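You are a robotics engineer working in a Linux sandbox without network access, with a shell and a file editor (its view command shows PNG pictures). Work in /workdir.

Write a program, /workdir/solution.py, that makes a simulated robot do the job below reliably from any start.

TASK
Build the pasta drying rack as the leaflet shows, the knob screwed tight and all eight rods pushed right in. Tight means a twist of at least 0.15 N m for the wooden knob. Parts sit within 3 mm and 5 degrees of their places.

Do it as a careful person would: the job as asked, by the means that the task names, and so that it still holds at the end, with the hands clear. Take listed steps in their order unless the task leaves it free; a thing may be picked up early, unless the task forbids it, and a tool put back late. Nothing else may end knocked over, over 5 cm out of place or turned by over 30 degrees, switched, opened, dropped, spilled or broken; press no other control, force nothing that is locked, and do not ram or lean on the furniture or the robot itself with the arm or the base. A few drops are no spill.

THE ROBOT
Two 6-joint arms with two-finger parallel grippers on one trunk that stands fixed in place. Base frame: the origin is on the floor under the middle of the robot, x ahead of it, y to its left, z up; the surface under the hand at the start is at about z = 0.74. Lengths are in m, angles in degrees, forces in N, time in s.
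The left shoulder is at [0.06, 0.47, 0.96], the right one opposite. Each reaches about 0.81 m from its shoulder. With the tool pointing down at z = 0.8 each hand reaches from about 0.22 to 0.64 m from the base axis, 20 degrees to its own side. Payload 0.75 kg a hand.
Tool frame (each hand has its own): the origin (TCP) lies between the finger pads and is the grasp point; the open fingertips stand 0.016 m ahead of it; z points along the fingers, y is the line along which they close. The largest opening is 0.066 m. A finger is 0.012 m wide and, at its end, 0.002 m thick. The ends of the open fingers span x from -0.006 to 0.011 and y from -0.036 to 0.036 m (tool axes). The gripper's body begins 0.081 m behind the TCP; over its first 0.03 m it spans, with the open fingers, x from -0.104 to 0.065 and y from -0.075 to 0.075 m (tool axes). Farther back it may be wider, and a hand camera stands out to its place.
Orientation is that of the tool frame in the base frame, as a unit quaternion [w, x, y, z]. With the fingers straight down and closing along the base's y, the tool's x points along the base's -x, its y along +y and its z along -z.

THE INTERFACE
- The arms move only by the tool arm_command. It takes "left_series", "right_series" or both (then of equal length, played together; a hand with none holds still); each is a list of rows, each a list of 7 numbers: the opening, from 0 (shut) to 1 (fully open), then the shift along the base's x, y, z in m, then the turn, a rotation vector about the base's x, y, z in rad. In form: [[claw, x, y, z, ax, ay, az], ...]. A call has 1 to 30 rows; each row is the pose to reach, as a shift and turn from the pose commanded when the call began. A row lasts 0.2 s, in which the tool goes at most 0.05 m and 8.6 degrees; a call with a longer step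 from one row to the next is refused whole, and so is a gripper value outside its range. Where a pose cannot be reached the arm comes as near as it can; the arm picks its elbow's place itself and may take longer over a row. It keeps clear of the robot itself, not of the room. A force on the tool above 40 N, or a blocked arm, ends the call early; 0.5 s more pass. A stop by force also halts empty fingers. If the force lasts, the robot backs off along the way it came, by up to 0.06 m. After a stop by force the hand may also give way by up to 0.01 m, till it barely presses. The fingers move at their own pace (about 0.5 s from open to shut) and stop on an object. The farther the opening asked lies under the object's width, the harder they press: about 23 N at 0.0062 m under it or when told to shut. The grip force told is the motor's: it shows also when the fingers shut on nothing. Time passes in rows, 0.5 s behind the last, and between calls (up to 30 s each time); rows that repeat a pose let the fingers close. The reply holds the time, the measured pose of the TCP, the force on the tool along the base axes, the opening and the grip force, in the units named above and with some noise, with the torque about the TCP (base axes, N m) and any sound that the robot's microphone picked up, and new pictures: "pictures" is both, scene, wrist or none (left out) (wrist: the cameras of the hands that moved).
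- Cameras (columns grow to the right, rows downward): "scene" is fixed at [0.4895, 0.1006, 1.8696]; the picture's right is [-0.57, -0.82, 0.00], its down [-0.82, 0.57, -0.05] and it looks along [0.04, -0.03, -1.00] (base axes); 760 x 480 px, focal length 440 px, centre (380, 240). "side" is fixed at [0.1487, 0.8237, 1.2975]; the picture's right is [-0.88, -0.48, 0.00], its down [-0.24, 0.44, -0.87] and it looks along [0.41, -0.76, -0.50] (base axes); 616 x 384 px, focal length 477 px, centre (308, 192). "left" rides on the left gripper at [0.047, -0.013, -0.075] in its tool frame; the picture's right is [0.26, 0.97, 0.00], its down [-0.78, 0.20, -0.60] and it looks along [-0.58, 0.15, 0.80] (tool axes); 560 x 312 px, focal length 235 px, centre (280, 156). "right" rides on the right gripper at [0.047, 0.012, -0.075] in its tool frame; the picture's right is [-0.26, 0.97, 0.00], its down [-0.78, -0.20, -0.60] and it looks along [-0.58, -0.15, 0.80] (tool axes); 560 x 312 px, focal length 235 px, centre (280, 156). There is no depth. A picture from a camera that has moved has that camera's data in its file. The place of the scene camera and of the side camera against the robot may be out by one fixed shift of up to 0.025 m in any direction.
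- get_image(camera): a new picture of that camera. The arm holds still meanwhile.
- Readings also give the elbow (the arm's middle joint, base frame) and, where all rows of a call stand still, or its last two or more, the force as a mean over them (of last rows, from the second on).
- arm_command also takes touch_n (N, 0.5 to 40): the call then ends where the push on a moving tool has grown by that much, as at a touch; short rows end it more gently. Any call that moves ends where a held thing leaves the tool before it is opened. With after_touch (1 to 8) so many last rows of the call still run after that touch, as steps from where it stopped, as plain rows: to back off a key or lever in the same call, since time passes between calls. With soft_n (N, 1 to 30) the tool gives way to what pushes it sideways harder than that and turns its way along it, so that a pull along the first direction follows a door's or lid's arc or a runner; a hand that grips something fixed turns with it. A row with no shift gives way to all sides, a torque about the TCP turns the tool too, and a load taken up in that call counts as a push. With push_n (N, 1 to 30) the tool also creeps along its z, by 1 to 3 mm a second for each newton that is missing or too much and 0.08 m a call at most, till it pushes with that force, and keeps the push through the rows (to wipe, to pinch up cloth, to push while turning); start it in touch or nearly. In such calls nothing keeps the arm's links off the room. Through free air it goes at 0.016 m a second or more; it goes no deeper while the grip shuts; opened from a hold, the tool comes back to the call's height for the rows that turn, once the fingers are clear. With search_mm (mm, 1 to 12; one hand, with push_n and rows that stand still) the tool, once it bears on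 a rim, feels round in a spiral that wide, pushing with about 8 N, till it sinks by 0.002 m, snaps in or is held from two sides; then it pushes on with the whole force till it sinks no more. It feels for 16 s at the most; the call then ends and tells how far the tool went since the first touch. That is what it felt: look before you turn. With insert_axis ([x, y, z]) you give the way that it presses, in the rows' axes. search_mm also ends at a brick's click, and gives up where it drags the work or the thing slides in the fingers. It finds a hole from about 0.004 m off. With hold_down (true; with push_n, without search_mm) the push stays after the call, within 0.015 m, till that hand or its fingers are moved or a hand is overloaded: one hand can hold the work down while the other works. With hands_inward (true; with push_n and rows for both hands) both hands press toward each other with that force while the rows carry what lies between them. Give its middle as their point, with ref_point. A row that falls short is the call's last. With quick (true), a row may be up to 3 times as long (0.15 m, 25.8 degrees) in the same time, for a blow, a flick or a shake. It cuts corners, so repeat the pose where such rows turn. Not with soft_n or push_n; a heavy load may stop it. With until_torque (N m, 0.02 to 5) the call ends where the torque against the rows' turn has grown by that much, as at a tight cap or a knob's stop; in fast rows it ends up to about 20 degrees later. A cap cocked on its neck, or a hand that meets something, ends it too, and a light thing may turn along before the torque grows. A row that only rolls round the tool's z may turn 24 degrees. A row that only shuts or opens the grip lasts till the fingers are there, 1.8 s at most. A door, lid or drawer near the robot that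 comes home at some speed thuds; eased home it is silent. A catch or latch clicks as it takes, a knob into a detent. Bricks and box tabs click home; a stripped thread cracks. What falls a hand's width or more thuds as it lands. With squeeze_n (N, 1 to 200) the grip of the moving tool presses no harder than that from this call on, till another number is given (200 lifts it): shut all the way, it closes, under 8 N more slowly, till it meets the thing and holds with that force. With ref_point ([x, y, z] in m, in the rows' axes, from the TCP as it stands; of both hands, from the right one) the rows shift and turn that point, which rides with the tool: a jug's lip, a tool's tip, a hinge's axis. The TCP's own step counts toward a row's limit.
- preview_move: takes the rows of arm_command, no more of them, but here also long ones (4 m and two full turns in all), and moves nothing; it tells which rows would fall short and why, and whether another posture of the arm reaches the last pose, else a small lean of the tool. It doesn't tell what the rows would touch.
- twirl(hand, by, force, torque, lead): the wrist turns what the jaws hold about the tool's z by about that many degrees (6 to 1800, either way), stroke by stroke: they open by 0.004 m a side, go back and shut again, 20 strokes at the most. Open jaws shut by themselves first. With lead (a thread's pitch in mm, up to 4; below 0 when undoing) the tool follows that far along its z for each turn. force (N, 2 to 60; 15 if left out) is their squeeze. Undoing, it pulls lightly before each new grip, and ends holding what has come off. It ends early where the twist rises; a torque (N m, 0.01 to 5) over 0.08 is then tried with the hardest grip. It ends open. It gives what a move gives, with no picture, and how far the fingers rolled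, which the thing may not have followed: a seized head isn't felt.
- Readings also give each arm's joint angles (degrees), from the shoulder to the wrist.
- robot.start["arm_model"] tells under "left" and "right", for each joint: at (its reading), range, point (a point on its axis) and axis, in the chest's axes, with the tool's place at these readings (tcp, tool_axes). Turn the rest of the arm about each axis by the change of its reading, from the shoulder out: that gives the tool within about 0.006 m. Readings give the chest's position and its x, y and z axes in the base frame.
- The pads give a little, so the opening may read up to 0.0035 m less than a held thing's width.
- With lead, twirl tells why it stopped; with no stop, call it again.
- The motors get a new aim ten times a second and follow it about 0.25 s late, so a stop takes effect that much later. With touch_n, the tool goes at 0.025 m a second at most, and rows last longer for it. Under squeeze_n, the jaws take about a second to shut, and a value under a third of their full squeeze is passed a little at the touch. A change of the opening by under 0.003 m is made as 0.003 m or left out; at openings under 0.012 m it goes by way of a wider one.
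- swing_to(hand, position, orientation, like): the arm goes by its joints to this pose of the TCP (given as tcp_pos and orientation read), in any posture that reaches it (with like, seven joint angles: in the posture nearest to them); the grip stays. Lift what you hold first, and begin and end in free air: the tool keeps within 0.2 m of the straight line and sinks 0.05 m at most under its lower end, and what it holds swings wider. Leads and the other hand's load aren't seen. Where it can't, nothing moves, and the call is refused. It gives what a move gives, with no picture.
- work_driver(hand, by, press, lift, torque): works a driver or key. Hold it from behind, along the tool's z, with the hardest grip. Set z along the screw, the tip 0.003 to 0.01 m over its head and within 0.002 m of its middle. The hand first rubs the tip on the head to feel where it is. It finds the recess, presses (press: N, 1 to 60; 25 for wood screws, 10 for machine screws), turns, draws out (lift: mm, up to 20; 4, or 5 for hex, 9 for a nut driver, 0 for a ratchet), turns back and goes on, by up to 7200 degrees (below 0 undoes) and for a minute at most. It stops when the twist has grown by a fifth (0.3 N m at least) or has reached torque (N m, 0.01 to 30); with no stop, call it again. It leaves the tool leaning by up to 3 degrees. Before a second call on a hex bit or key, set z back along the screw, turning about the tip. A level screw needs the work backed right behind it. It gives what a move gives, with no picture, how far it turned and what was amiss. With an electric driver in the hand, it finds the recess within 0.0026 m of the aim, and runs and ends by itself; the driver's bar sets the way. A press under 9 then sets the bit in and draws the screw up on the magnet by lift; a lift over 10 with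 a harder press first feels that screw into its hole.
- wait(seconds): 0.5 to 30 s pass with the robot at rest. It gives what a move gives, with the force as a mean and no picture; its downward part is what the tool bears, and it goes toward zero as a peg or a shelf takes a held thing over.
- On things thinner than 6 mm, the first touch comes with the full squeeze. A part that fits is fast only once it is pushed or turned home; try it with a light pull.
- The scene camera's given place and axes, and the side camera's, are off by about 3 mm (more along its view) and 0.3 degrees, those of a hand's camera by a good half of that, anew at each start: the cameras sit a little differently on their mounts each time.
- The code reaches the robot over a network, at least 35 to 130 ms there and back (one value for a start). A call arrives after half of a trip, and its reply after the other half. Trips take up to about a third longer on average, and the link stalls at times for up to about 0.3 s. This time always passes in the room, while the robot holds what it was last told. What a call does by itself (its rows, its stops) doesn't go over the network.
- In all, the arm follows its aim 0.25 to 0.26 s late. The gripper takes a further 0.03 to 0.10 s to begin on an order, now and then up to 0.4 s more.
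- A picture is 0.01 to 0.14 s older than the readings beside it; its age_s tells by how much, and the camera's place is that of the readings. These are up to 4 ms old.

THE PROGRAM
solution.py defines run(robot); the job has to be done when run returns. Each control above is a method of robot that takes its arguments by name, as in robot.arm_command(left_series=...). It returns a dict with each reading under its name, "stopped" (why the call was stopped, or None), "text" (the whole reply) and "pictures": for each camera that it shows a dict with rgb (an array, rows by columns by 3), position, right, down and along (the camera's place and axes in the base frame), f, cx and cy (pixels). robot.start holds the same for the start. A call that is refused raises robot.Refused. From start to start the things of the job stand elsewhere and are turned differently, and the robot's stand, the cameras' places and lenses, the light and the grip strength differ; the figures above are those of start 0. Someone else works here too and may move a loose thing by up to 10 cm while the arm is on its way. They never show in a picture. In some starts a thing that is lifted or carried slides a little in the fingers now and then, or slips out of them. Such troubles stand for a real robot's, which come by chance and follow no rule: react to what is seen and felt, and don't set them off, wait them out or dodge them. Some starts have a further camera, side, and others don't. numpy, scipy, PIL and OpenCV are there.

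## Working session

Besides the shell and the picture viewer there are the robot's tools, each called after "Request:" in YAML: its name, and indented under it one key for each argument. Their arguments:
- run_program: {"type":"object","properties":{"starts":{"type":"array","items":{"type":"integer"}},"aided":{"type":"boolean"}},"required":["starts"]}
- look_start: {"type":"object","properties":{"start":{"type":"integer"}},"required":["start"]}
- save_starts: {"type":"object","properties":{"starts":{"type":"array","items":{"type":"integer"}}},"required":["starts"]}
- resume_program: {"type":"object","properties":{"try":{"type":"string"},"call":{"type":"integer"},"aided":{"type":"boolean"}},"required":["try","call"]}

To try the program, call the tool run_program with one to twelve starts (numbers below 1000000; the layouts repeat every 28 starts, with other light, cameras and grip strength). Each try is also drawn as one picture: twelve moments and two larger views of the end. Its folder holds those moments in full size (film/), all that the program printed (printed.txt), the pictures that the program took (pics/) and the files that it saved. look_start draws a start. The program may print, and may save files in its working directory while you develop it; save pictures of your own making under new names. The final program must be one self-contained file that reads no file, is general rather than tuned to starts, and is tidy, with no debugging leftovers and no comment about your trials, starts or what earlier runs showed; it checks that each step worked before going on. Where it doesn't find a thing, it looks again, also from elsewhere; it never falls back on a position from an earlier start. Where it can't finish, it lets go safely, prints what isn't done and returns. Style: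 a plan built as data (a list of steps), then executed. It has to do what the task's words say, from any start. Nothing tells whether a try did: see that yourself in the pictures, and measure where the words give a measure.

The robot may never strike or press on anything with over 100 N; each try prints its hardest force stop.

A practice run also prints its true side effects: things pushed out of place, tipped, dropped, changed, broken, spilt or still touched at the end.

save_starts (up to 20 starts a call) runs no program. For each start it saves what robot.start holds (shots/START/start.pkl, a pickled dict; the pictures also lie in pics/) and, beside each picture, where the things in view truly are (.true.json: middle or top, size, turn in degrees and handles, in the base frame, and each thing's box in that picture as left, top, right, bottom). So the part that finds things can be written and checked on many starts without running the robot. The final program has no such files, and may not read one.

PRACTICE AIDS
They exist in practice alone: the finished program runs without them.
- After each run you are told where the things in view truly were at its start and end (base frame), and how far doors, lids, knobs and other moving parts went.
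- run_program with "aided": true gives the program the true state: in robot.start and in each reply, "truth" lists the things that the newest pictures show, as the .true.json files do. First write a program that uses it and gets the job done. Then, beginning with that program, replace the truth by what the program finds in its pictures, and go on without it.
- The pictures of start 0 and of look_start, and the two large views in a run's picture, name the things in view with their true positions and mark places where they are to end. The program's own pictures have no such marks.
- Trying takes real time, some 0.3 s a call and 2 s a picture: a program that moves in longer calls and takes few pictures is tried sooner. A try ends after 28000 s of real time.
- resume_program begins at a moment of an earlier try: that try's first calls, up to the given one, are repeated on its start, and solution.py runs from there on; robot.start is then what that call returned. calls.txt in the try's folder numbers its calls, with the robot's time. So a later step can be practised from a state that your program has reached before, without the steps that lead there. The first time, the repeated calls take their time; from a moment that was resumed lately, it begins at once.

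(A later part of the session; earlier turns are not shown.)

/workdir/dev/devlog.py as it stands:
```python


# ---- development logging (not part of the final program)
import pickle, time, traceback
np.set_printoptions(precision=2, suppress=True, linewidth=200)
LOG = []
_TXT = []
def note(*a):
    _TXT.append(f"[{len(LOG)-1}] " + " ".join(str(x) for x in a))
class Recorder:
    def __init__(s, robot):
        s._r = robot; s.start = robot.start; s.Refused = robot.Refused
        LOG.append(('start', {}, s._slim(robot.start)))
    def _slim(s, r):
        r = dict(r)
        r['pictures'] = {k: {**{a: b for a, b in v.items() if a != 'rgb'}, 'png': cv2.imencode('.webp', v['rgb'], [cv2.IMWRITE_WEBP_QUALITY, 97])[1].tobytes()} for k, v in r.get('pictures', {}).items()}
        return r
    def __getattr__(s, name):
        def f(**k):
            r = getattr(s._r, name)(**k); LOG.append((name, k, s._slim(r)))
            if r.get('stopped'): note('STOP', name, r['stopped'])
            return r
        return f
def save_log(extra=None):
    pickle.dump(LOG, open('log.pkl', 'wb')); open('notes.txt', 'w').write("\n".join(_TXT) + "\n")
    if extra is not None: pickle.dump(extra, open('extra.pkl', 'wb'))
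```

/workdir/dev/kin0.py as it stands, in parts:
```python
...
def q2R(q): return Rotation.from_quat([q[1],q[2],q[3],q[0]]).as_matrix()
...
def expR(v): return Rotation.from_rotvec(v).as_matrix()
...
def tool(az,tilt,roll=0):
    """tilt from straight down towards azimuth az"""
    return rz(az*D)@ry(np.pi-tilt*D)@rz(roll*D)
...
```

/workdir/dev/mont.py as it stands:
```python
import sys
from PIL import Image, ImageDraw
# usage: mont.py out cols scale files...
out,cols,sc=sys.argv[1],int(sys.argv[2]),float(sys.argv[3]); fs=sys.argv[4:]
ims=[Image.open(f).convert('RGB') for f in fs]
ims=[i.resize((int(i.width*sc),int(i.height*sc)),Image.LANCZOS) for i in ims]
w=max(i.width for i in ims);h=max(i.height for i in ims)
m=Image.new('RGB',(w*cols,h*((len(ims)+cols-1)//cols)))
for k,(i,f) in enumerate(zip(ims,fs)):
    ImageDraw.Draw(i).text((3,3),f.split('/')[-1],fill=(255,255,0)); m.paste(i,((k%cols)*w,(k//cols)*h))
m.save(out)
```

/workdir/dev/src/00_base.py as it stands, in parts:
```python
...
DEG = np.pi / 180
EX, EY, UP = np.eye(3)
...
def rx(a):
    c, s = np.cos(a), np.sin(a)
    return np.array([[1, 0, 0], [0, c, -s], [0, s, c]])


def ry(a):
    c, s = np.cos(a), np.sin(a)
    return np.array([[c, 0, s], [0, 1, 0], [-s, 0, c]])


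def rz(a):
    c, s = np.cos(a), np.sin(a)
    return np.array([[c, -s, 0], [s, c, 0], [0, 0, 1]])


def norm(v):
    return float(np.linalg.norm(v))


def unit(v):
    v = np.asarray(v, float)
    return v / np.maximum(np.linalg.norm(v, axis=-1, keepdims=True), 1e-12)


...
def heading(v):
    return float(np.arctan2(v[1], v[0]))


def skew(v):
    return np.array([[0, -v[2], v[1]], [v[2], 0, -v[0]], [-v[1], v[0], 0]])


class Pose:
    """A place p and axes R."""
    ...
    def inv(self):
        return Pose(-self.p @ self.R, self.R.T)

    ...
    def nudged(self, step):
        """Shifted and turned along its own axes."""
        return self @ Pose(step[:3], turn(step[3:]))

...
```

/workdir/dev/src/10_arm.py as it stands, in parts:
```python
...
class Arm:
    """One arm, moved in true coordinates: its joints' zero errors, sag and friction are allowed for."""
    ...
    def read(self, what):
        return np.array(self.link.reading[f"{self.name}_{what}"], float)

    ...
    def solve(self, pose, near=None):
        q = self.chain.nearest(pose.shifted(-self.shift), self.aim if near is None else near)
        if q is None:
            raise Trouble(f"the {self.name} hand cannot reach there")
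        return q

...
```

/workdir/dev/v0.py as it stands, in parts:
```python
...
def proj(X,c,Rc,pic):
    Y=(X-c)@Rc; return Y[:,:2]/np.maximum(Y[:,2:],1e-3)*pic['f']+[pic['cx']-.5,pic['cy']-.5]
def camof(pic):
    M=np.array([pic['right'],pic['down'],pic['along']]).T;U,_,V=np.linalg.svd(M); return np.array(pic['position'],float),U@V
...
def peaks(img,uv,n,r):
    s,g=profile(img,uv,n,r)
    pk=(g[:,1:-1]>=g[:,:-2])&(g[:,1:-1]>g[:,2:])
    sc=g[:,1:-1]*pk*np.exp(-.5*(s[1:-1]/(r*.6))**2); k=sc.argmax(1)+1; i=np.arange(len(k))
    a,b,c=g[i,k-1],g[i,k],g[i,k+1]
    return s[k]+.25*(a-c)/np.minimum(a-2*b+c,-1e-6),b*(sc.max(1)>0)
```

Request:
run_program:
  starts: [23]
  aided: true

```text
start 23: the program ran to its end; ended at 203 s after 129 calls; force stops 0; side effects: none; picture: runs/008_start23/film.png
truly, at the start (base frame, m): marble foot middle [0.45, 0.012, 0.752], turned 103.0 degrees; square post middle [0.651, 0.288, 0.886], turned -78.0 degrees; pale hub middle [0.678, -0.143, 0.753], turned -133.0 degrees; green spacer middle [0.547, -0.187, 0.751], turned 98.0 degrees; dark hub middle [0.637, 0.054, 0.753], turned 122.0 degrees; rod middle [0.509, 0.388, 0.76], turned -118.0 degrees; rod middle [0.491, 0.352, 0.76], turned -118.0 degrees; rod middle [0.472, 0.317, 0.76], turned -118.0 degrees; rod middle [0.453, 0.281, 0.76], turned -118.0 degrees; rod middle [0.398, -0.135, 0.76], turned -110.0 degrees; rod middle [0.384, -0.172, 0.76], turned -110.0 degrees; rod middle [0.371, -0.21, 0.76], turned -110.0 degrees; rod middle [0.357, -0.248, 0.76], turned -110.0 degrees; wooden knob middle [0.601, -0.346, 0.755], turned 19.0 degrees; rod rest middle [0.377, -0.191, 0.749], turned -110.0 degrees; rod rest middle [0.481, 0.334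, 0.749], turned -118.0 degrees
truly, at the end (base frame, m): marble foot middle [0.509, 0.004, 0.752], turned 103.0 degrees; square post middle [0.651, 0.288, 0.886], turned -78.0 degrees; pale hub middle [0.678, -0.143, 0.753], turned -133.0 degrees; green spacer middle [0.547, -0.187, 0.751], turned 98.0 degrees; dark hub middle [0.637, 0.054, 0.753], turned 122.0 degrees; rod middle [0.509, 0.388, 0.76], turned -118.0 degrees; rod middle [0.491, 0.352, 0.76], turned -118.0 degrees; rod middle [0.472, 0.317, 0.76], turned -118.0 degrees; rod middle [0.453, 0.281, 0.76], turned -118.0 degrees; rod middle [0.398, -0.135, 0.76], turned -110.0 degrees; rod middle [0.384, -0.172, 0.76], turned -110.0 degrees; rod middle [0.371, -0.21, 0.76], turned -110.0 degrees; rod middle [0.357, -0.248, 0.76], turned -110.0 degrees; wooden knob middle [0.601, -0.346, 0.755], turned 19.0 degrees; rod rest middle [0.481, 0.334, 0.749], turned -118.0 degrees; rod rest middle [0.377, -0.191, 0.749], turned -110.0 degrees
```

```bash
cd /workdir; R=$(ls -d runs/* | tail -1); cat $R/notes.txt; ls $R/pics | grep png | tr '\n' ' '
```

```text
[0] {'shoulder': array([0.06, 0.47, 0.96]), 'sense': -1.0, 'upper': 0.3058036952033117, 'fore': 0.3000353479175412, 'hand': 0.19971775083852714, 'crook': np.float64(0.1958829474502456), 'low': array([-3.05, -1.82,  0.03, -3.05, -1.83, -3.05]), 'high': array([3.05, 1.22, 3.11, 3.05, 2.2 , 3.05])}
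[3] right 0.066 0.0659
[4] right 0.055 0.0551
[5] right 0.044 0.044
[6] right 0.033 0.0329
[7] right 0.022 0.0218
[8] right 0.011 0.0111
[9] right 0 0.0
[16] right [-0.5  0.2  0.3] [-0.2 -0.7  0.6] [-0.6 -0.4  0.3] [-0.2 -0.4  1.1] [0.  0.  0.2]
[20] right [ 0.2 -0.2 -1. ] [ 0.1 -0.1  1.1] [ 0.3 -0.6 -0.9] [ 0.  -0.4  0. ] [ 0.1 -0.   0.1]
[24] right [-0.3  0.1  1.8] [ 0.8 -0.4 -0.3] [-1.1  1.4 -0.5] [-0.4  0.3  0.5] [-0.2  0.   0.1]
[28] right [ 0.9 -0.5  0.5] [ 0.   0.3 -0. ] [0.  0.2 0.2] [ 0.2 -0.3 -0.8] [0.1 0.1 0. ]
[32] right [ 0.9 -0.7 -0.8] [ 0.5 -0.3 -0.6] [ 0.3 -0.7  1. ] [-0.1 -0.2 -1.4] [0.1 0.1 0. ]
[36] right [-1.4 -0.2  0.3] [-0.3  0.6  0.6] [-0.6  0.   0.1] [ 0.4 -0.6  0.6] [ 0.1 -0.   0.2]
[36] [ 0.03  0.27 -0.12 -0.28 -0.18 -0.25] [-0.03 -0.09 -0.16  0.15 -0.02  0.12]
[37] after wait [0.31 0.14 2.13]
[43] right [-0.3  1.  -1.2] [ 0.4 -0.3 -0. ] [ 0.1 -0.6 -0. ] [ 0.1 -0.4 -1.7] [-0.1 -0.2 -0. ]
[47] right [-0.   0.7  1. ] [-0.3  0.5 -0.5] [-0.4  0.1 -0.5] [-0.5  0.3 -0.2] [ 0.1 -0.  -0. ]
[51] right [-0.6  0.3 -0.3] [ 1.1 -0.8  0.8] [-0.1  0.2  0.8] [-0.3  0.6  1.1] [0.  0.2 0.1]
[55] right [-0.1  0.4 -0.1] [-1.1 -0.   0.2] [-0.7  0.7 -0.6] [-0.5  0.7 -0.3] [ 0.3 -0.  -0. ]
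[59] right [ 0.1 -0.5 -0.3] [ 0.3 -0.4  0.2] [0.5 0.1 1.1] [ 0.2 -0.1  0.6] [-0.  0. -0.]
[63] right [0.2 0.1 1.1] [ 0.2 -0.2 -0.9] [ 0.2 -0.1  0.3] [ 0.4 -0.3  0.4] [-0.1  0.  -0.1]
[63] [-0.    0.05  0.   -0.02 -0.12 -0.38] [ 0.05 -0.06 -0.07  0.34 -0.03  0.07]
[64] after wait [0.32 0.06 1.05]
[67] left 0.066 0.0659
[68] left 0.055 0.0551
[69] left 0.044 0.044
[70] left 0.033 0.0329
[71] left 0.022 0.0218
[72] left 0.011 0.0111
[73] left 0 0.0
[80] left [ 1.   0.  -1.1] [0.4 0.9 2.2] [-1.  -0.4  2. ] [-0.7 -0.6 -1.4] [0.1 0.2 0.1]
[84] left [ 0.9  0.7 -0.4] [-0.2 -0.3 -0.9] [-0.5  0.2  0.3] [ 0.2 -0.6  2.5] [ 0.1 -0.2  0.2]
[88] left [ 0.6 -0.2 -0.3] [-0.8  0.4  0.6] [ 0.  -0.2  1.6] [-0.7 -0.7 -1.5] [-0.   0.2  0.1]
[92] left [ 1.1 -0.1 -1.9] [-0.1  1.   3.1] [-0.3 -0.3 -1.8] [ 0.2 -0.5 -1.4] [ 0.1 -0.2 -0. ]
[96] left [0.4 0.7 0.4] [ 0.2 -0.8  1.9] [ 0.6 -0.1  0.3] [ 0.2  0.6 -0.3] [-0.1  0.1 -0.2]
[100] left [ 0.3 -0.5 -0.4] [ 0.4  0.1 -0.3] [-0.2  0.5 -0.1] [-0.3  0.3  0.7] [-0.1  0.1 -0.1]
[100] [-0.01 -0.07  0.04 -0.29 -0.24 -0.28] [0.07 0.1  0.33 0.11 0.05 0.29]
[101] after wait [-0.2   0.01  0.84]
[107] left [-0.3  0.2 -1.3] [-0.4 -0.1  0.5] [-0.4 -0.2  0.5] [-0.6 -0.3 -0.4] [-0.2 -0.  -0.1]
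[111] left [-1.   1.4 -0.8] [-0.1  0.4 -1.3] [-0.2 -0.1  0.5] [0.1 0.2 0.2] [-0.1 -0.   0.1]
[115] left [ 0.3  1.5 -1. ] [-1.  -0.8 -0.2] [0.4 0.  0.7] [-0.3  0.5 -0.5] [ 0.1 -0.1 -0.1]
[119] left [1.1 0.9 0.9] [ 0.1  0.3 -2.1] [ 0.6  0.7 -0.4] [-0.3 -0.5 -0.2] [-0.1  0.1 -0.2]
[123] left [-1.2 -1.5  0.4] [-0.4  0.1 -0.5] [-0.4 -0.2  0.2] [-0.3 -0.4 -0.2] [-0.2 -0.1  0.1]
[127] left [ 0.5  0.1 -0.1] [ 0.8  0.8 -0.1] [-0.1 -0.   0.1] [-0.1 -0.   0.3] [-0.   0.1 -0.1]
[127] [ 0.06  0.01 -0.11  0.03 -0.2  -0.2 ] [-0.02  0.13 -0.15  0.12  0.02 -0.1 ]
[128] after wait [0.17 0.06 0.82]
[129] real 205.73568892478943 sim 202.8
000_left.png 000_right.png 000_scene.png 000_side.png 003_right.png 004_right.png 006_right.png 007_right.png 008_right.png 009_right.png 011_right.png 084_left.png 086_left.png 087_left.png 088_left.png 089_left.png 090_left.png 092_left.png 
```

```bash
cd /workdir
python3 - <<'E'
import pickle,numpy as np
L=pickle.load(open('runs/008_start23/log.pkl','rb'));last=None
for i,(n,k,r) in enumerate(L):
    c=[t['centre'] for t in r.get('truth',[]) if t['name']=='marble foot']
    if c and c!=last: print(i,n,r['time_s'],c,r['right_tcp_pos']);last=c
E
P=runs/008_start23/pics; python3 dev/mont.py pics/m1.png 2 1.4 $P/003_right.png $P/007_right.png $P/011_right.png $P/084_left.png $P/088_left.png $P/092_left.png
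```

```text
0 start 0.0 [[0.45, 0.012, 0.752]] [0.3124, -0.1671, 1.0667]
2 swing_to 3.9 [[0.451, 0.012, 0.752]] [0.4207, -0.0239, 0.8121]
3 arm_command 4.8 [[0.509, 0.004, 0.752]] [0.4217, -0.0225, 0.8117]
```

View /workdir/pics/m1.png

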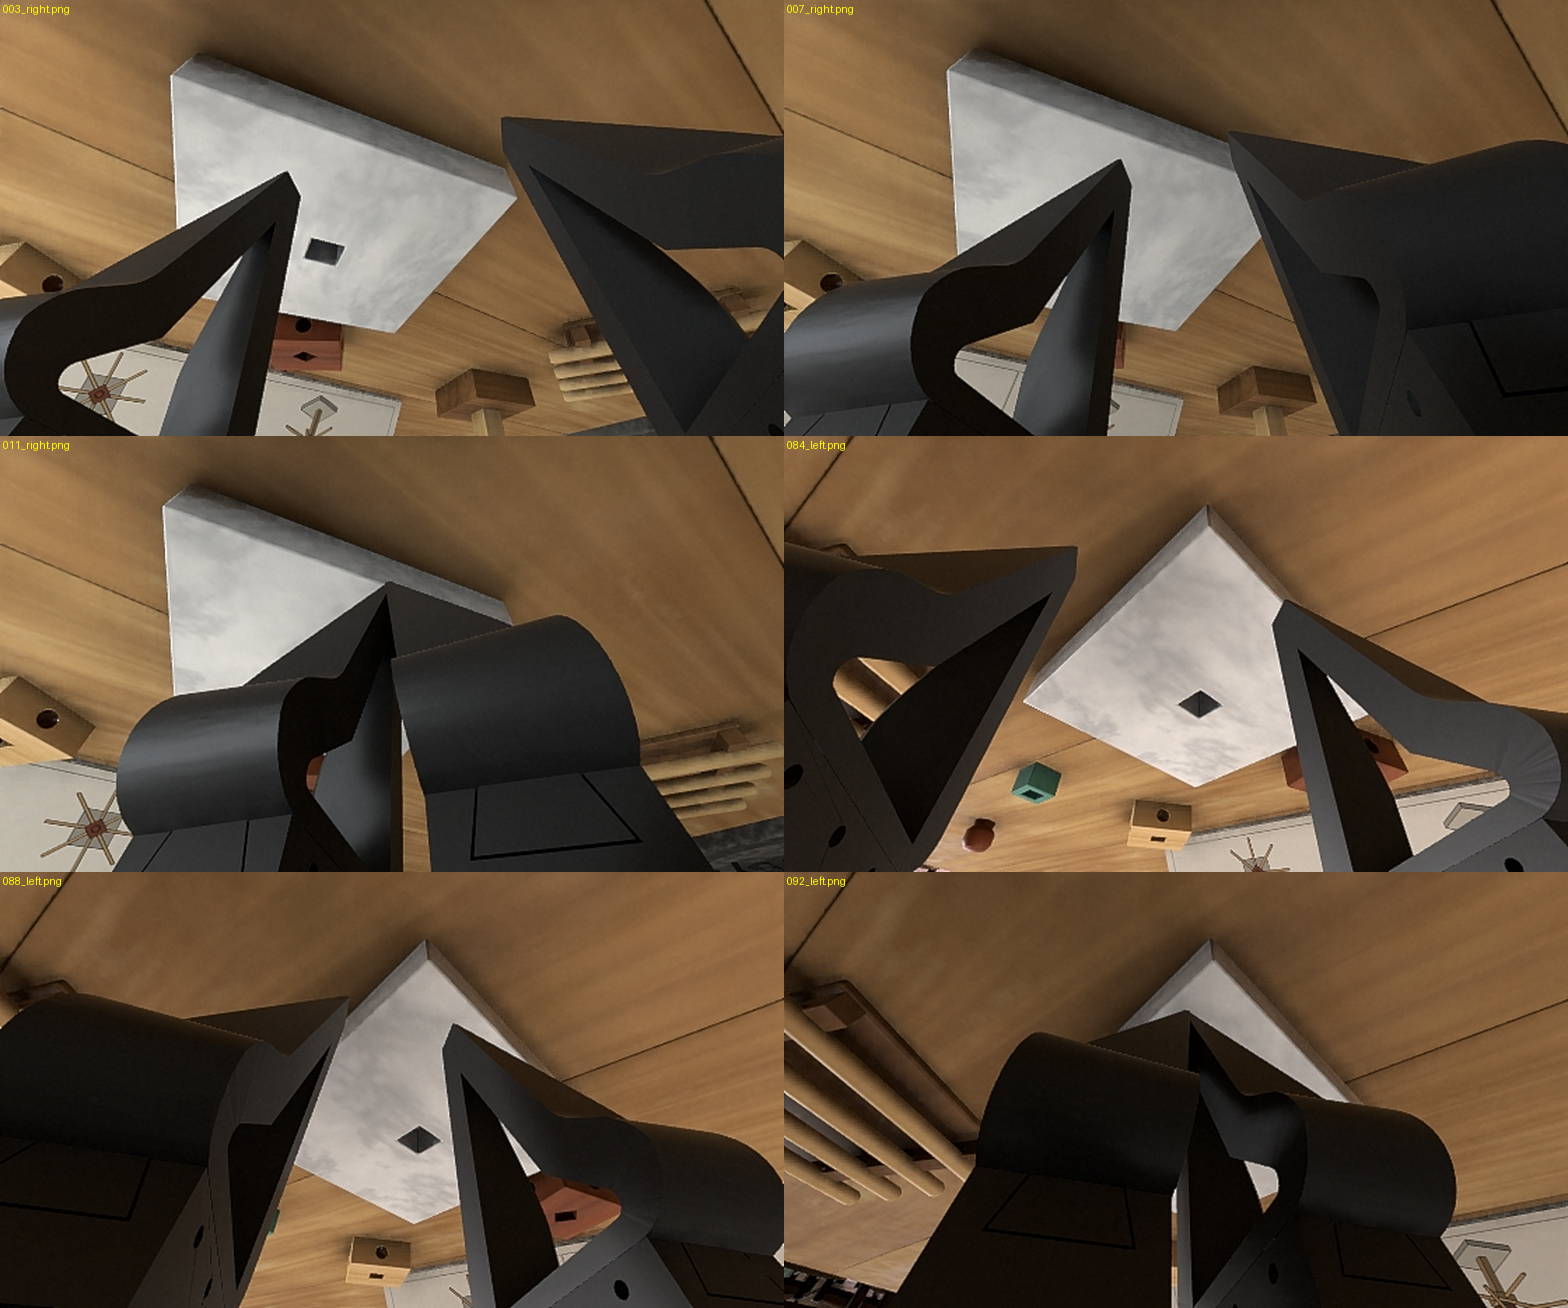

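```bash
cd /workdir
cat > dev/fing.py <<'E'
from v0 import *
from scipy.optimize import least_squares
import glob
np.set_printoptions(precision=4,suppress=True,linewidth=200)
def dec(p): return cv2.imdecode(np.frombuffer(p['png'],np.uint8),1) if 'png' in p else p['rgb']
L=pickle.load(open('runs/008_start23/log.pkl','rb'))
V=[]
def add(r,h,key):
    pic=r['pictures'][h];c,Rc=camof(pic);p,R=np.array(r[h+'_tcp_pos']),q2R(r[h+'_orientation'])
    V.append(dict(h=h,key=key,w=r[h+'_opening'],c=R.T@(c-p),Rc=R.T@Rc,pic=pic,img=cv2.GaussianBlur(dec(pic).astype(np.float32),(0,0),.7)))
for n,k,r in L[1:]:
    for h in r['pictures']: add(r,h,(23,h))
for s in range(28):
    r=pickle.load(open(f'shots/{s}/start.pkl','rb'))
    for h in ('left','right'): add(r,h,(s,h))
NOM={}
for h in ('left','right'):
    c=np.mean([v['c'] for v in V if v['h']==h],0);U,_,W=np.linalg.svd(np.mean([v['Rc'] for v in V if v['h']==h],0));NOM[h]=(c,U@W);print(h,c,U@W)
c,Rc=NOM['right']
def ray(u,v): return Rc@[(u/1.4-280)/235,(v/1.4-156)/235,1]
def tri(obs):
    A=[];b=[]
    for side,w,u,v in obs:
        m=np.array([1,side,1]);o=c*m-[0,w/2,0];d=unit(ray(u,v)*m);P=np.eye(3)-np.outer(d,d);A.append(P);b.append(P@o)
    return np.linalg.lstsq(np.vstack(A),np.hstack(b),rcond=None)[0]
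a=tri([(1,.066,503,117),(-1,.066,287,171)]);b=tri([(1,.066,502,150),(-1,.066,300,196)])
def line(p1,p2):
    N=[];d=[]
    for side,w,u,v,u2,v2 in (p1,p2):
        m=np.array([1,side,1]);n=np.cross(ray(u,v)*m,ray(u2,v2)*m);N.append(n);d.append(n@(c*m-[0,w/2,0]))
    return np.linalg.solve(N+[[0,0,1]],d+[-.02])
a2=line((1,.066,503,117,783,134),(-1,.066,287,171,50,292));b2=line((1,.066,502,150,645,435),(-1,.066,300,196,255,435))
print(a,b,a2,b2)
X=np.array([a,a2,a,b,b,b2]);keys=sorted({v['key'] for v in V});M={k:np.zeros(6) for k in keys}
def pts(X,v,m,side,e,t):
    P=(X[2*e]+np.outer(t,X[2*e+1]-X[2*e])+[0,v['w']/2,0])*[1,side,1];c,Rc=NOM[v['h']]
    return proj(P,c+m[:3]*1e-3,expR(m[3:]*D)@Rc,v['pic'])
TT=[np.linspace(.05,.75,14),np.linspace(.25,.75,4),np.linspace(.05,.95,14)]
for rad in (20,14,10,6,4,3,2,2):
    O=[]
    for v in V:
        if v['w']<.02: continue
        for side in (1,-1):
            for e in range(3):
                t=TT[e];uv=pts(X,v,M[v['key']],side,e,t);tt=unit(uv[-1]-uv[0]);n=np.tile([tt[1],-tt[0]],(len(t),1))
                d,g=peaks(v['img'],uv,n,rad);ok=(g>8)&(uv[:,0]>3)&(uv[:,0]<556)&(uv[:,1]<308)
                O.append((v,side,e,t[ok],uv[ok]+n[ok]*d[ok,None],n[ok]))
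    def res(X,m,O): return np.concatenate([((pts(X,v,m if m is not None else M[v['key']],s,e,t)-u)*n).sum(1) for v,s,e,t,u,n in O])
    for k in keys:
        Ok=[o for o in O if o[0]['key']==k]
        M[k]=least_squares(lambda m:np.r_[res(X,m,Ok),m/[2,2,3,.17,.17,.17]*rad/12],M[k],loss='cauchy',f_scale=rad/6,max_nfev=8).x
    if rad<14:
        mean=np.mean([M[k][:3]*[1,0,1] for k in keys],0)
        for k in keys: M[k][:3]-=mean
        X=X-mean*1e-3;X0=X.copy()
        X=least_squares(lambda x:np.r_[res(x.reshape(6,3)*1e-3,None,O),(x-X0.ravel()*1e3)*.3],X.ravel()*1e3,loss='cauchy',f_scale=rad/6,max_nfev=5).x.reshape(6,3)*1e-3
    print(rad,np.median(np.abs(res(X,None,O))),np.std([M[k] for k in keys],0))
print(X);print(M[23,'left'],M[23,'right'],M[0,'left'],M[0,'right'],M[26,'left'],M[26,'right'],sep='\n')
print(np.array([NOM[k[1]][1].T@M[k][:3] for k in keys]).std(0))
pickle.dump((X,M,NOM),open('dev/fing.pkl','wb'))
E
time python3 dev/fing.py
```

```text
left [ 0.0471 -0.0125 -0.0749] [[ 0.2564 -0.776  -0.5762]
 [ 0.9666  0.2053  0.1535]
 [-0.0008 -0.5963  0.8027]]
right [ 0.0472  0.0126 -0.0763] [[-0.2557 -0.7759 -0.5767]
 [ 0.9668 -0.2051 -0.1527]
 [ 0.0002 -0.5966  0.8025]]
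[0.0029 0.0043 0.0265] [-0.006   0.0023  0.0224] [ 0.0149  0.0177 -0.02  ] [-0.0184  0.0046 -0.02  ]
20 0.42259728969659727 [1.3959 1.3612 2.0785 0.2092 0.1013 0.234 ]
14 0.3942379780368234 [1.437  1.2803 2.134  0.2898 0.0578 0.2359]
10 0.16596029793969574 [1.413  1.1561 2.1344 0.3996 0.1911 0.2721]
6 0.11617701675561531 [1.3887 1.2853 2.1613 0.2554 0.2104 0.3526]
4 0.10596619980721453 [1.3829 1.396  2.1339 0.2338 0.1427 0.4473]
3 0.09251844782936522 [1.377  1.4456 2.1308 0.2285 0.126  0.4594]
2 0.08626118809494149 [1.3631 1.4599 2.1327 0.2219 0.1337 0.4633]
2 0.08543382396145255 [1.3706 1.4805 2.1308 0.2218 0.1286 0.4672]
[[ 0.0053  0.001   0.0255]
 [ 0.0152  0.0193 -0.0207]
 [ 0.0064  0.0017  0.021 ]
 [-0.0044  0.0015  0.0204]
 [-0.0027  0.0012  0.0243]
 [-0.0168  0.0049 -0.017 ]]
[-0.0914 -1.325  -4.9968  0.1742 -0.0993  0.1303]
[ 0.7364 -0.2882  0.3457  0.0072  0.137   0.2287]
[-1.3426  0.888  -0.5746  0.024  -0.1424  0.0273]
[ 1.2582  1.4222 -2.1857 -0.1713  0.0568  0.1999]
[ 2.6503 -0.3006 -4.0571  0.0773 -0.1068 -0.2348]
[-0.7595 -0.6503  0.6835 -0.1303 -0.1945  0.0812]
[1.3816 1.0618 2.3509]
real	0m15.634s
user	0m16.764s
sys	0m0.525s
```

```bash
cd /workdir; cat > dev/fing2.py <<'E'
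exec(open('dev/fing.py').read().split("a=tri(")[0].replace("print(h,c,U@W)","pass"))
X,M,NOM=pickle.load(open('dev/fing.pkl','rb'))
for A,B in (((393,222),(295,243)),((560,180),(165,265)),((638,300),(119,340)),((427,357),(290,378)),((640,332),(132,398))):
    print(tri([(1,0,*A),(-1,0,*B)]))
def ring(pts): return np.array(pts)*1e-3
TIP=ring([(7,0.5,23),(-5.5,0.5,23),(7,3,23),(-5.5,3,23),(20,27,-40),(20,5,-40),(-24,6,-40),(-24,27,-40),(-34,6,-70),(-34,27,-70)])
KN=ring([(x,y,z) for x,z in ((15,-14),(22,-19),(26,-26),(26,-40),(18,-70),(-20,-70)) for y in (6,35)])
ims=[]
for v in [V[i] for i in (0,3,6,7,11,12)]:
    im=v['img'].clip(0,255).astype(np.uint8)[...,::-1].copy();c,Rc=NOM[v['h']];m=M[v['key']]
    for side in (1,-1):
        for H,col in ((TIP,(0,255,0)),(KN,(0,0,255))):
            P=(H+[0,v['w']/2,0])*[1,side,1];uv=proj(P,c+m[:3]*1e-3,expR(m[3:]*D)@Rc,v['pic'])
            cv2.polylines(im,[cv2.convexHull(np.round(uv).astype(np.int32))],True,col,1)
    ims.append(im)
cv2.imwrite('pics/m1.png',np.vstack([np.hstack(ims[i:i+2]) for i in (0,2,4)]))
E
python3 dev/fing2.py
```

```text
[ 0.0236  0.0065 -0.0443]
[ 0.0237  0.0265 -0.0432]
[ 0.0215  0.0267 -0.0562]
[ 0.0147  0.0079 -0.0572]
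[ 0.0154  0.0282 -0.0577]
```

View /workdir/pics/m1.png

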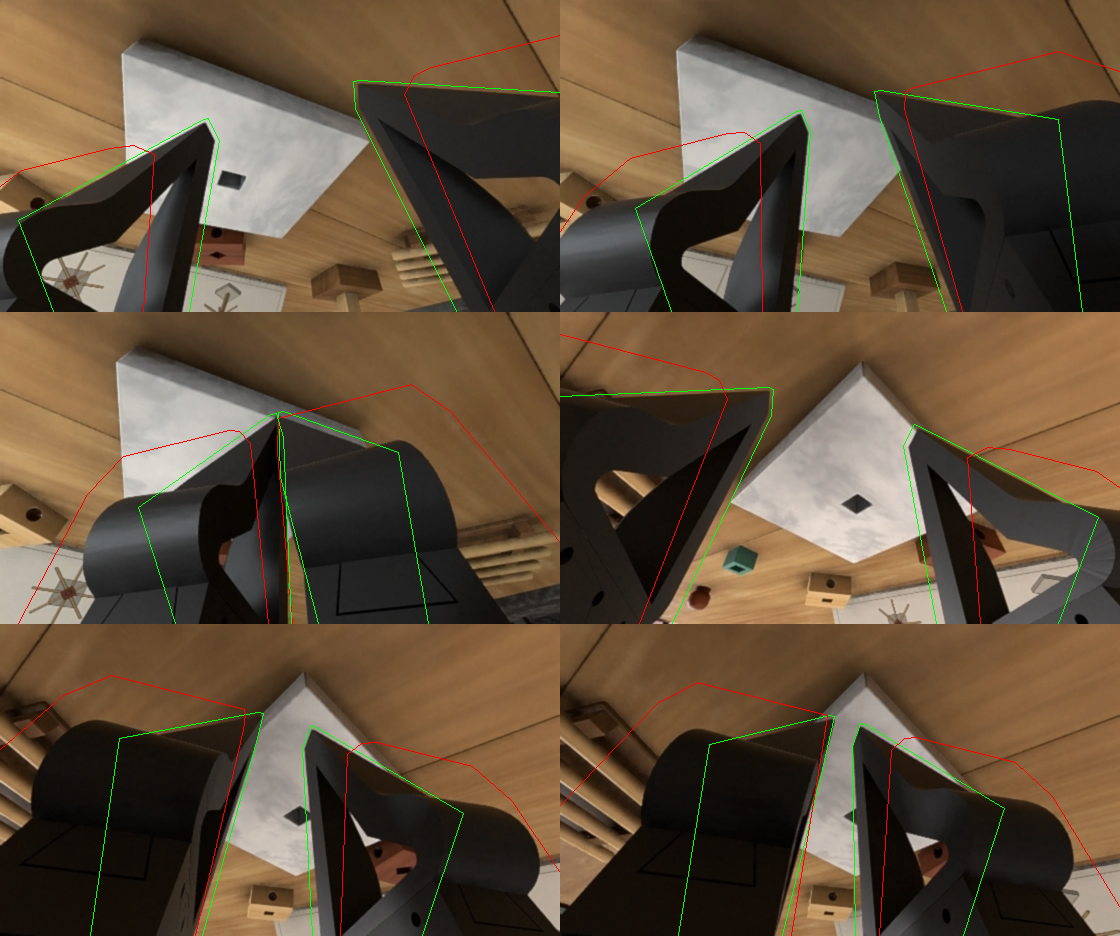

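```bash
cd /workdir; cat > dev/src/20_shapes.py <<'E'


# ---------------------------------------------------------------- what the parts look like

class Shape:
    """Edges, round outlines and solid boxes of a thing, in its own axes."""

    def __init__(self):
        self.edges, self.barrels, self.balls, self.solids = [], [], [], []

    def line(self, a, b, face, other_face):
        self.edges.append([a, b, face, other_face])
        return self

    def box(self, hx, hy, low, high, at=Pose(), bottom=True):
        corners = [(hx, hy), (-hx, hy), (-hx, -hy), (hx, -hy)]
        sides = np.array([EY, -EX, -EY, EX]) @ at.R.T
        up = at.R[:, 2]
        for i, (a, b) in enumerate(zip(corners, corners[1:] + corners[:1])):
            self.line(at((*a, high)), at((*b, high)), sides[i], up)
            self.line(at((*a, low)), at((*a, high)), sides[i], sides[i - 1])
            if bottom:
                self.line(at((*a, low)), at((*b, low)), sides[i], -up)
        self.solids.append((at @ Pose((0, 0, (low + high) / 2)), np.array([hx, hy, (high - low) / 2])))
        return self

    def rim(self, at, radius, corners=12, flank=False):
        """A polygon round the z of 'at', seen from the side that z points to."""
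        angles = (np.arange(corners + 1) + 0.5) * 2 * np.pi / corners
        reach = radius / np.cos(np.pi / corners)
        points = at(np.c_[np.cos(angles), np.sin(angles), 0 * angles] * reach)
        for a, b in zip(points, points[1:]):
            self.line(a, b, at.R[:, 2], unit(a + b - 2 * at.p) if flank else at.R[:, 2])
        return self

    def barrel(self, radius, low, high, at=Pose(), ends=(True, True)):
        self.barrels.append((at, radius, low, high))
        for end, wanted in zip((Pose((0, 0, low), rx(np.pi)), Pose((0, 0, high))), ends):
            if wanted:
                self.rim(at @ end, radius, flank=True)
        self.solids.append((at @ Pose((0, 0, (low + high) / 2)), np.array([0.7 * radius, 0.7 * radius, (high - low) / 2])))
        return self

    def ball(self, radius, middle, low, high):
        self.balls.append((radius, middle, low, high))
        self.solids.append((Pose((0, 0, middle)), np.full(3, 0.57 * radius)))
        return self

    def outline(self, eye, gap):
        """Points on the edges that face the eye, 'gap' radians apart, with their directions and edge numbers."""
        lines = np.array(self.edges, float).reshape(-1, 4, 3)
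        sight = unit(eye - lines[:, 0])
        facing = np.maximum((sight * lines[:, 2]).sum(1), (sight * lines[:, 3]).sum(1)) > 0.04
        ends = [lines[facing, :2]]
        for at, radius, low, high in self.barrels:
            seen = at.local(eye)
            if norm(seen[:2]) > 1.5 * radius:
                for side in (1, -1):
                    foot = rz(heading(seen) + side * np.arccos(radius / norm(seen[:2])))[:, 0] * radius
                    ends.append(at([foot + low * UP, foot + high * UP])[None])
        for radius, middle, low, high in self.balls:
            way = eye - middle * UP
            u = unit(np.cross(way, UP + 0.01 * EX))
            angles = np.linspace(0, 2 * np.pi, 37)[:, None]
            ring = np.cos(angles) * u + np.sin(angles) * np.cross(unit(way), u)
            share = radius / norm(way)
            ring = middle * UP + radius * (ring * np.sqrt(1 - share ** 2) + unit(way) * share)
            pairs = np.stack([ring[:-1], ring[1:]], 1)
            ends.append(pairs[(pairs[..., 2].min(1) > low) & (pairs[..., 2].max(1) < high)])
        a, b = np.concatenate(ends).transpose(1, 0, 2)
        sight = eye - (a + b) / 2
        span = np.linalg.norm(np.cross(b - a, sight), axis=1) / (sight ** 2).sum(1)
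        counts = np.clip(span / gap, 1, 60).astype(int) * (span > gap / 5)
        edge = np.repeat(np.arange(len(a)), counts)
        share = (np.arange(len(edge)) - (np.cumsum(counts) - counts)[edge] + 0.5) / counts[edge]
        return a[edge] + (b - a)[edge] * share[:, None], unit(b - a)[edge], counts[edge]


FOOT_HALF, FOOT_HEIGHT, SOCKET_HALF, SOCKET_DEPTH = 0.075, 0.024, 0.0095, 0.02
POST_HALF, TENON_HALF, NECK_HALF = 0.012, 0.009, 0.008
POST_SHOULDER, POST_TOP, STUD_TOP, STUD_RADIUS = 0.165, 0.239, 0.251, 0.003
HOLDER_HALF, HOLDER_HEIGHT = 0.04, 0.03
HUB_HALF, HUB_HEIGHT, BORE_HALF, ROD_HOLE = 0.03, 0.026, 0.0085, 0.0065
SPACER_HALF, SPACER_HEIGHT = 0.014, 0.022
KNOB_RADIUS, KNOB_MIDDLE, KNOB_HEIGHT, KNOB_NECK = 0.016, 0.018, 0.031, 0.010
ROD_RADIUS, ROD_LENGTH, ROD_REST_HEIGHT, ROD_PITCH = 0.006, 0.17, 0.02, 0.04


def hub_shape(bore_turn):
    shape = Shape().box(HUB_HALF, HUB_HALF, 0, HUB_HEIGHT)
    shape.rim(Pose((0, 0, HUB_HEIGHT), rz(bore_turn)), BORE_HALF, 4)
    shape.rim(Pose((0, 0, 0), rz(bore_turn) @ rx(np.pi)), BORE_HALF, 4)
    for i in range(4):
        shape.rim(rod_hole(i), ROD_HOLE)
    return shape


def rod_hole(i):
    """The mouth of a hub's i-th hole, with z pointing out of it."""
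    return Pose(R=rz(i * np.pi / 2)) @ Pose((HUB_HALF, 0, HUB_HEIGHT / 2), ry(np.pi / 2))


def finger_shape(opening):
    """The finger edges that the hand's own camera sees against the room."""
    shape = Shape()
    lines = np.array([[(5.8, 1.9, 23.2), (12.7, 14.7, -9.2)], [(3.7, 1.65, 20.85), (-1.7, 1.55, 20.55)],
                      [(-3.4, 1.4, 22.2), (-16.1, 4.7, -14.9)]]) / 1000
    for side, (a, b) in itertools.product((1, -1), lines + opening / 2 * EY):
        shape.line(a * (1, side, 1), b * (1, side, 1), -UP, -UP)
    return shape


FINGER_HULLS = [
    np.array([(7, 0.5, 23), (-5.5, 0.5, 23), (7, 3, 23), (-5.5, 3, 23), (20, 27, -40), (20, 5, -40),
              (-24, 6, -40), (-24, 27, -40), (-34, 6, -70), (-34, 27, -70)]) / 1000,
    np.array([(x, y, z) for x, z in ((20, -36), (24.5, -44), (24.5, -51), (21, -58), (15, -70), (0, -70))
              for y in (6, 28)]) / 1000]

SHAPES = {
    "foot": Shape().box(FOOT_HALF, FOOT_HALF, 0, FOOT_HEIGHT).rim(Pose((0, 0, FOOT_HEIGHT)), SOCKET_HALF, 4),
    "holder": Shape().box(HOLDER_HALF, HOLDER_HALF, 0, HOLDER_HEIGHT),
    "post": Shape().box(TENON_HALF, TENON_HALF, -0.019, 0).box(POST_HALF, POST_HALF, 0, POST_SHOULDER)
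                   .box(NECK_HALF, NECK_HALF, POST_SHOULDER, POST_TOP)
                   .barrel(STUD_RADIUS, POST_TOP, STUD_TOP, ends=(False, False)),
    "pale hub": hub_shape(0),
    "dark hub": hub_shape(np.pi / 4),
    "spacer": Shape().box(SPACER_HALF, SPACER_HALF, 0, SPACER_HEIGHT).rim(Pose((0, 0, SPACER_HEIGHT)), BORE_HALF, 4)
                     .rim(Pose(R=rx(np.pi)), BORE_HALF, 4),
    "knob": Shape().ball(KNOB_RADIUS, KNOB_MIDDLE, 0.007, 0.03).barrel(KNOB_NECK, 0, 0.006, ends=(True, False)),
    "rod": Shape().barrel(ROD_RADIUS, -ROD_LENGTH / 2, ROD_LENGTH / 2),
}
E
cat > dev/src/30_fit.py <<'E'


# ---------------------------------------------------------------- fitting shapes to pictures

class Unknown:
    """Numbers to be found, each with the spread that is expected of it."""

    def __init__(self, spread):
        self.spread = np.maximum(np.array(spread, float), 1e-7)
        self.value = np.zeros(len(self.spread))
        self.doubt = np.diag(self.spread ** 2)


def spread(across, along, tip, spin):
    """Spread of a pose: shifts across and along its z in mm, turns across and about its z in degrees."""
    return np.r_[np.array([across, across, along]) / 1000, np.array([tip, tip, spin]) * DEG]


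def carried(offset):
    """Turns a small step of a pose into the step of what is fixed to it at this offset."""
    return np.block([[offset.R.T, -offset.R.T @ skew(offset.p)], [np.zeros((3, 3)), offset.R.T]])


class Guess:
    """A pose that depends on unknowns, and on the pose of a parent if it has one."""

    def __init__(self, base, own=None, parent=None, terms=()):
        self.base, self.parent = base, parent
        self.own = None if own is None else Unknown(own)
        self.terms = list(terms) + ([] if own is None else [(self.own, np.eye(6))])

    def relative(self):
        return self.base.nudged(sum((M @ unknown.value for unknown, M in self.terms), np.zeros(6)))

    def pose(self):
        return self.relative() if self.parent is None else self.parent.pose() @ self.relative()

    def dependence(self):
        if self.parent is None:
            return self.terms
        return self.terms + [(unknown, carried(self.relative()) @ M) for unknown, M in self.parent.dependence()]


def hidden(eye, points, solids):
    """Which points lie behind or in one of the boxes."""
    blocked = np.zeros(len(points), bool)
    for at, half in solids:
        start, way = at.local(eye), (points - eye) @ at.R
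        way = np.where(np.abs(way) < 1e-9, 1e-9, way)
        near, far = (0.0003 - half - start) / way, (half - 0.0003 - start) / way
        enter, leave = np.minimum(near, far).max(1), np.maximum(near, far).min(1)
        blocked |= (enter < leave) & (enter < 1) & (enter > 0)
    return blocked


class View:
    """One picture and the pose of its camera."""

    def __init__(self, picture, camera):
        self.image = cv2.GaussianBlur(picture["rgb"].astype(np.float32), (0, 0), 0.7)
        self.f = picture["f"]
        self.centre = np.array([picture["cx"], picture["cy"]]) - 0.5
        self.camera = camera
        self.clear = np.zeros(self.image.shape[:2], np.uint8)
        self.clear[3:-3, 3:-3] = 1
        self.solids, self.hands, self.maps = [], {}, {}
        dx, dy = (cv2.Sobel(self.image, cv2.CV_32F, *order, scale=0.125) for order in ((1, 0), (0, 1)))
        self.tensor = [cv2.GaussianBlur((a * b).sum(2), (0, 0), 0.8) for a, b in ((dx, dx), (dx, dy), (dy, dy))]
        self.grain = max(2.0, 1.3 * float(np.sqrt(np.median(self.tensor[0] + self.tensor[2]))))

    def project(self, points, camera=None):
        seen = (camera or self.camera).local(points)
        return seen[..., :2] / np.maximum(seen[..., 2:], 1e-3) * self.f + self.centre

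    def rays(self, pixels):
        pixels = np.atleast_2d(pixels)
        return np.c_[(pixels - self.centre) / self.f, np.ones(len(pixels))] @ self.camera.R.T

    def shows(self, pixels):
        rows, columns = self.clear.shape
        return self.clear[np.clip(pixels[..., 1] + 0.5, 0, rows - 1).astype(int),
                          np.clip(pixels[..., 0] + 0.5, 0, columns - 1).astype(int)] > 0

    def mask_fingers(self, tool, opening):
        covered = np.zeros_like(self.clear)
        for hull, side in itertools.product(FINGER_HULLS, (1, -1)):
            pixels = self.project(tool((hull + opening / 2 * EY) * (1, side, 1)))
            cv2.fillConvexPoly(covered, cv2.convexHull(np.round(pixels).astype(np.int32)), 1)
        self.clear &= 1 - cv2.dilate(covered, np.ones((5, 5), np.uint8))

    def edge_map(self, reach):
        """For eight directions, how near each pixel is to an edge across that direction."""
        if reach not in self.maps:
            xx, xy, yy = self.tensor
            layers = []
            for angle in np.arange(8) * np.pi / 8:
                lead = np.maximum(np.cos(2 * angle) * (xx - yy) + np.sin(2 * angle) * 2 * xy - 0.6 * (xx + yy), 0) * 2.5
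                layer = (lead / (lead + (2 * self.grain) ** 2) * self.clear).astype(np.float32)
                if reach > 1:
                    layer = cv2.dilate(cv2.blur(layer, (3, 3)), np.ones((reach | 1, reach | 1), np.uint8))
                    layer = cv2.GaussianBlur(layer, (0, 0), reach / 2.5)
                layer = np.where(self.clear > 0, layer, 0.6 * layer + 0.15)
                layers.append(layer.astype(np.float16))
            self.maps[reach] = np.array(layers)
        return self.maps[reach]

    def find_edges(self, pixels, normals, reach):
        """How far along each normal the likeliest edge lies, and how clear it is."""
        steps = np.arange(-reach - 1, reach + 1.01, 0.5)
        along = normals[:, ::-1] * (1, -1)
        profile = 0
        for offset in (-1.5, 0, 1.5):
            grid = ((pixels + offset * along)[:, None] + normals[:, None] * steps[:, None]).astype(np.float32)
            profile = profile + cv2.remap(self.image, grid[..., 0], grid[..., 1], cv2.INTER_LINEAR,
                                          borderMode=cv2.BORDER_REPLICATE) / 3
        slope = np.linalg.norm(profile[:, 2:] - profile[:, :-2], axis=2)
        before, here, after = slope[:, :-2], slope[:, 1:-1], slope[:, 2:]
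        clarity = here ** 2 / (here ** 2 + (1.5 * self.grain) ** 2) * ((here >= before) & (here > after))
        k = (clarity * here ** 0.25 * np.exp(-0.5 * (steps[2:-2] / (0.6 * reach)) ** 2)).argmax(1)
        pick = np.arange(len(k)), k
        bend = np.minimum(before[pick] - 2 * here[pick] + after[pick], -1e-6)
        distance = steps[2:-2][k] + np.clip(0.25 * (before[pick] - after[pick]) / bend, -0.5, 0.5)
        return distance, clarity[pick] * self.shows(pixels + normals * distance[:, None])


class Fit:
    """Finds the unknowns for which the shapes' edges lie on the pictures' edges.

    Each sighting is (view, guess of its camera, [(name, shape, guess of its pose), ...]).
    """

    def __init__(self, sightings):
        self.sightings = sightings
        self.slots, size = {}, 0
        for _, camera, bodies in sightings:
            for guess in [camera] + [body[2] for body in bodies]:
                for unknown, _ in guess.dependence():
                    if unknown not in self.slots:
                        self.slots[unknown] = slice(size, size + len(unknown.spread))
                        size += len(unknown.spread)
        self.spread = np.concatenate([unknown.spread for unknown in self.slots])
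        self.random = np.random.default_rng(0)
        self.match, self.seen, self.score = {}, {}, 0.0

    def get(self):
        return np.concatenate([unknown.value for unknown in self.slots]) / self.spread

    def put(self, x):
        for unknown, slot in self.slots.items():
            unknown.value = x[slot] * unknown.spread

    def samples(self, view, camera, bodies, gap):
        """Visible edge points: pixels, normals, their change with the unknowns, body names, points per edge."""
        eye = camera.pose()
        poses = [guess.pose() for _, _, guess in bodies]
        solids = view.solids + [(pose @ at, half) for pose, body in zip(poses, bodies) for at, half in body[1].solids]
        found = []
        for (name, shape, guess), pose in zip(bodies, poses):
            local, ways, counts = shape.outline(pose.local(eye.p), gap / view.f)
            points = pose(local)
            keep = (eye.local(points)[:, 2] > 0.015) & view.shows(view.project(points, eye))
            keep[keep] = ~hidden(eye.p, points[keep], solids)
            local, ways, counts, seen = local[keep], ways[keep], counts[keep], eye.local(points[keep])
            lens = np.zeros((len(seen), 2, 3))
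            lens[:, 0, 0] = lens[:, 1, 1] = 1
            lens[:, :, 2] = -seen[:, :2] / seen[:, 2:]
            lens *= view.f / seen[:, 2, None, None]
            moved = lens @ (eye.R.T @ pose.R)
            by_body = np.concatenate([moved, np.cross(local[:, None], moved)], 2)
            by_camera = -np.concatenate([lens, np.cross(seen[:, None], lens)], 2)
            J = np.zeros((len(seen), 2, len(self.spread)))
            for change, source in ((by_body, guess), (by_camera, camera)):
                for unknown, M in source.dependence():
                    J[..., self.slots[unknown]] += change @ (M * unknown.spread)
            normals = unit(np.einsum("nij,nj->ni", moved, ways))[:, ::-1] * (1, -1)
            found.append((view.project(points[keep], eye), normals, J, np.full(len(seen), name), counts))
        return [np.concatenate(column) for column in zip(*found)]

    def refine(self, reaches=(4, 3, 2, 2)):
        x = self.get()
        for reach in reaches:
            rows = []
            for view, camera, bodies in self.sightings:
                pixels, normals, J, names, counts = self.samples(view, camera, bodies, 3)
                if len(pixels):
                    rows.append((*view.find_edges(pixels, normals, reach), np.einsum("ni,nij->nj", normals, J), names, counts))
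            if not rows:
                self.match, self.seen, self.score = {}, {}, -np.inf
                return self
            distance, clarity, J, names, counts = (np.concatenate(column) for column in zip(*rows))
            step, width = np.zeros(len(x)), reach / 3.5
            for _ in range(6):
                weight = clarity ** 2 / (1 + ((distance - J @ step) / width) ** 2) ** 2 / (0.4 * width ** 2 + 0.02 * counts)
                H = J.T @ (J * weight[:, None]) + np.eye(len(x))
                step = np.linalg.solve(H, J.T @ (weight * distance) - x)
            x = x + step
            self.put(x)
        agree = clarity * np.exp(-0.5 * ((distance - J @ step) / 0.7) ** 2)
        self.match = {name: float(agree[names == name].mean()) for name in set(names)}
        self.seen = {name: float(agree[names == name].sum()) for name in set(names)}
        self.score = float((agree - 0.25).sum() - x @ x / 2)
        doubt = np.linalg.inv(H) * np.outer(self.spread, self.spread)
        for unknown, slot in self.slots.items():
            unknown.doubt = doubt[slot, slot]
        return self

    def candidates(self, count):
        """A few different values of the unknowns that suit the pictures, by a narrowing random search."""
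        x0 = self.get()
        parts = [(view, *self.samples(view, camera, bodies, 5)[:3]) for view, camera, bodies in self.sightings]
        parts = [part for part in parts if len(part[1])]
        if not parts:
            return []
        J = np.concatenate([np.einsum("ni,nij->nj", part[2], part[3]) for part in parts])
        gains, axes = np.linalg.eigh(J.T @ J / len(J))
        gains = np.sqrt(np.maximum(gains, 1e-9))
        swarm = self.random.normal(size=(2500, len(x0))) * self.random.uniform(0.3, 1.3, (2500, 1))
        for reach in [r for r in (16, 8, 4) if r < gains[-1]] + [4, 2, 2, 1]:
            score = -(swarm ** 2).sum(1) / 2
            for view, pixels, normals, slope in parts:
                layers = view.edge_map(reach)
                moved = pixels + 0.5 + ((swarm - x0) @ slope.reshape(-1, len(x0)).T).reshape(len(swarm), -1, 2)
                layer = np.round(np.arctan2(normals[:, 1], normals[:, 0]) / (np.pi / 8)).astype(int) % 8
                score += layers[layer, np.clip(moved[..., 1], 0, layers.shape[1] - 1).astype(int),
                                np.clip(moved[..., 0], 0, layers.shape[2] - 1).astype(int)].sum(1, dtype=np.float32)
            swarm, best = swarm[np.argsort(-score)[:400]], []
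            while len(swarm) and len(best) < 24:
                best.append(swarm[0])
                swarm = swarm[np.linalg.norm((swarm - swarm[0]) @ axes * gains, axis=1) > 0.6 * reach + 0.6]
            best = np.array(best)
            jitter = self.random.normal(size=(1200, len(x0))) * np.minimum(0.5, 0.4 * reach / gains) @ axes.T
            swarm = np.vstack([best, best[(len(best) * self.random.random(1200) ** 2).astype(int)] + jitter])
        return list(best[:count])

    def search(self, count=4):
        results = []
        for x in [self.get()] + self.candidates(count):
            self.put(x)
            results.append((self.refine((4, 2.5, 2)).score, self.get()))
        self.put(max(results, key=lambda result: result[0])[1])
        return self.refine((2, 2))
E
cat > dev/load.py <<'E'
import glob,sys
for _f in sorted(glob.glob('/workdir/dev/src/*.py')): exec(compile(open(_f).read(),_f,'exec'))
import pickle,time,json
np.set_printoptions(precision=2,suppress=True,linewidth=200)
def note(*a): print(*a)
def dec(p):
    if 'rgb' not in p: p['rgb']=cv2.imdecode(np.frombuffer(p['png'],np.uint8),1)
    return p
def draw(fit,i=0,sc=2,crop=None):
    view,camera,bodies=fit.sightings[i]
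    px,n,*_=fit.samples(view,camera,bodies,3)
    im=cv2.resize(view.image.clip(0,255).astype(np.uint8)[...,::-1],None,fx=sc,fy=sc,interpolation=cv2.INTER_CUBIC)
    if len(px):
        d,c=view.find_edges(px,n,2)
        for p,dd,cc in zip(px,d,c):
            cv2.circle(im,tuple(np.round((p+.5)*sc-.5).astype(int)),0 if sc<2 else 1,(0,255,0) if cc>.4 and abs(dd)<.8 else (255,0,255),-1)
        if crop:
            m=np.clip((px.mean(0)*sc-np.array(crop)/2),0,np.array(im.shape[1::-1])-crop).astype(int); im=im[m[1]:m[1]+crop[1],m[0]:m[0]+crop[0]]
    elif crop: im=im[:crop[1],:crop[0]]
    return im
def sheet(ims,cols,out='/workdir/pics/m1.png'):
    h=max(i.shape[0] for i in ims);w=max(i.shape[1] for i in ims);S=np.zeros((h*((len(ims)+cols-1)//cols),w*cols,3),np.uint8)
    for k,i in enumerate(ims): S[k//cols*h:k//cols*h+i.shape[0],k%cols*w:k%cols*w+i.shape[1]]=i
    cv2.imwrite(out,S)
E
```

```text
(no output)
```

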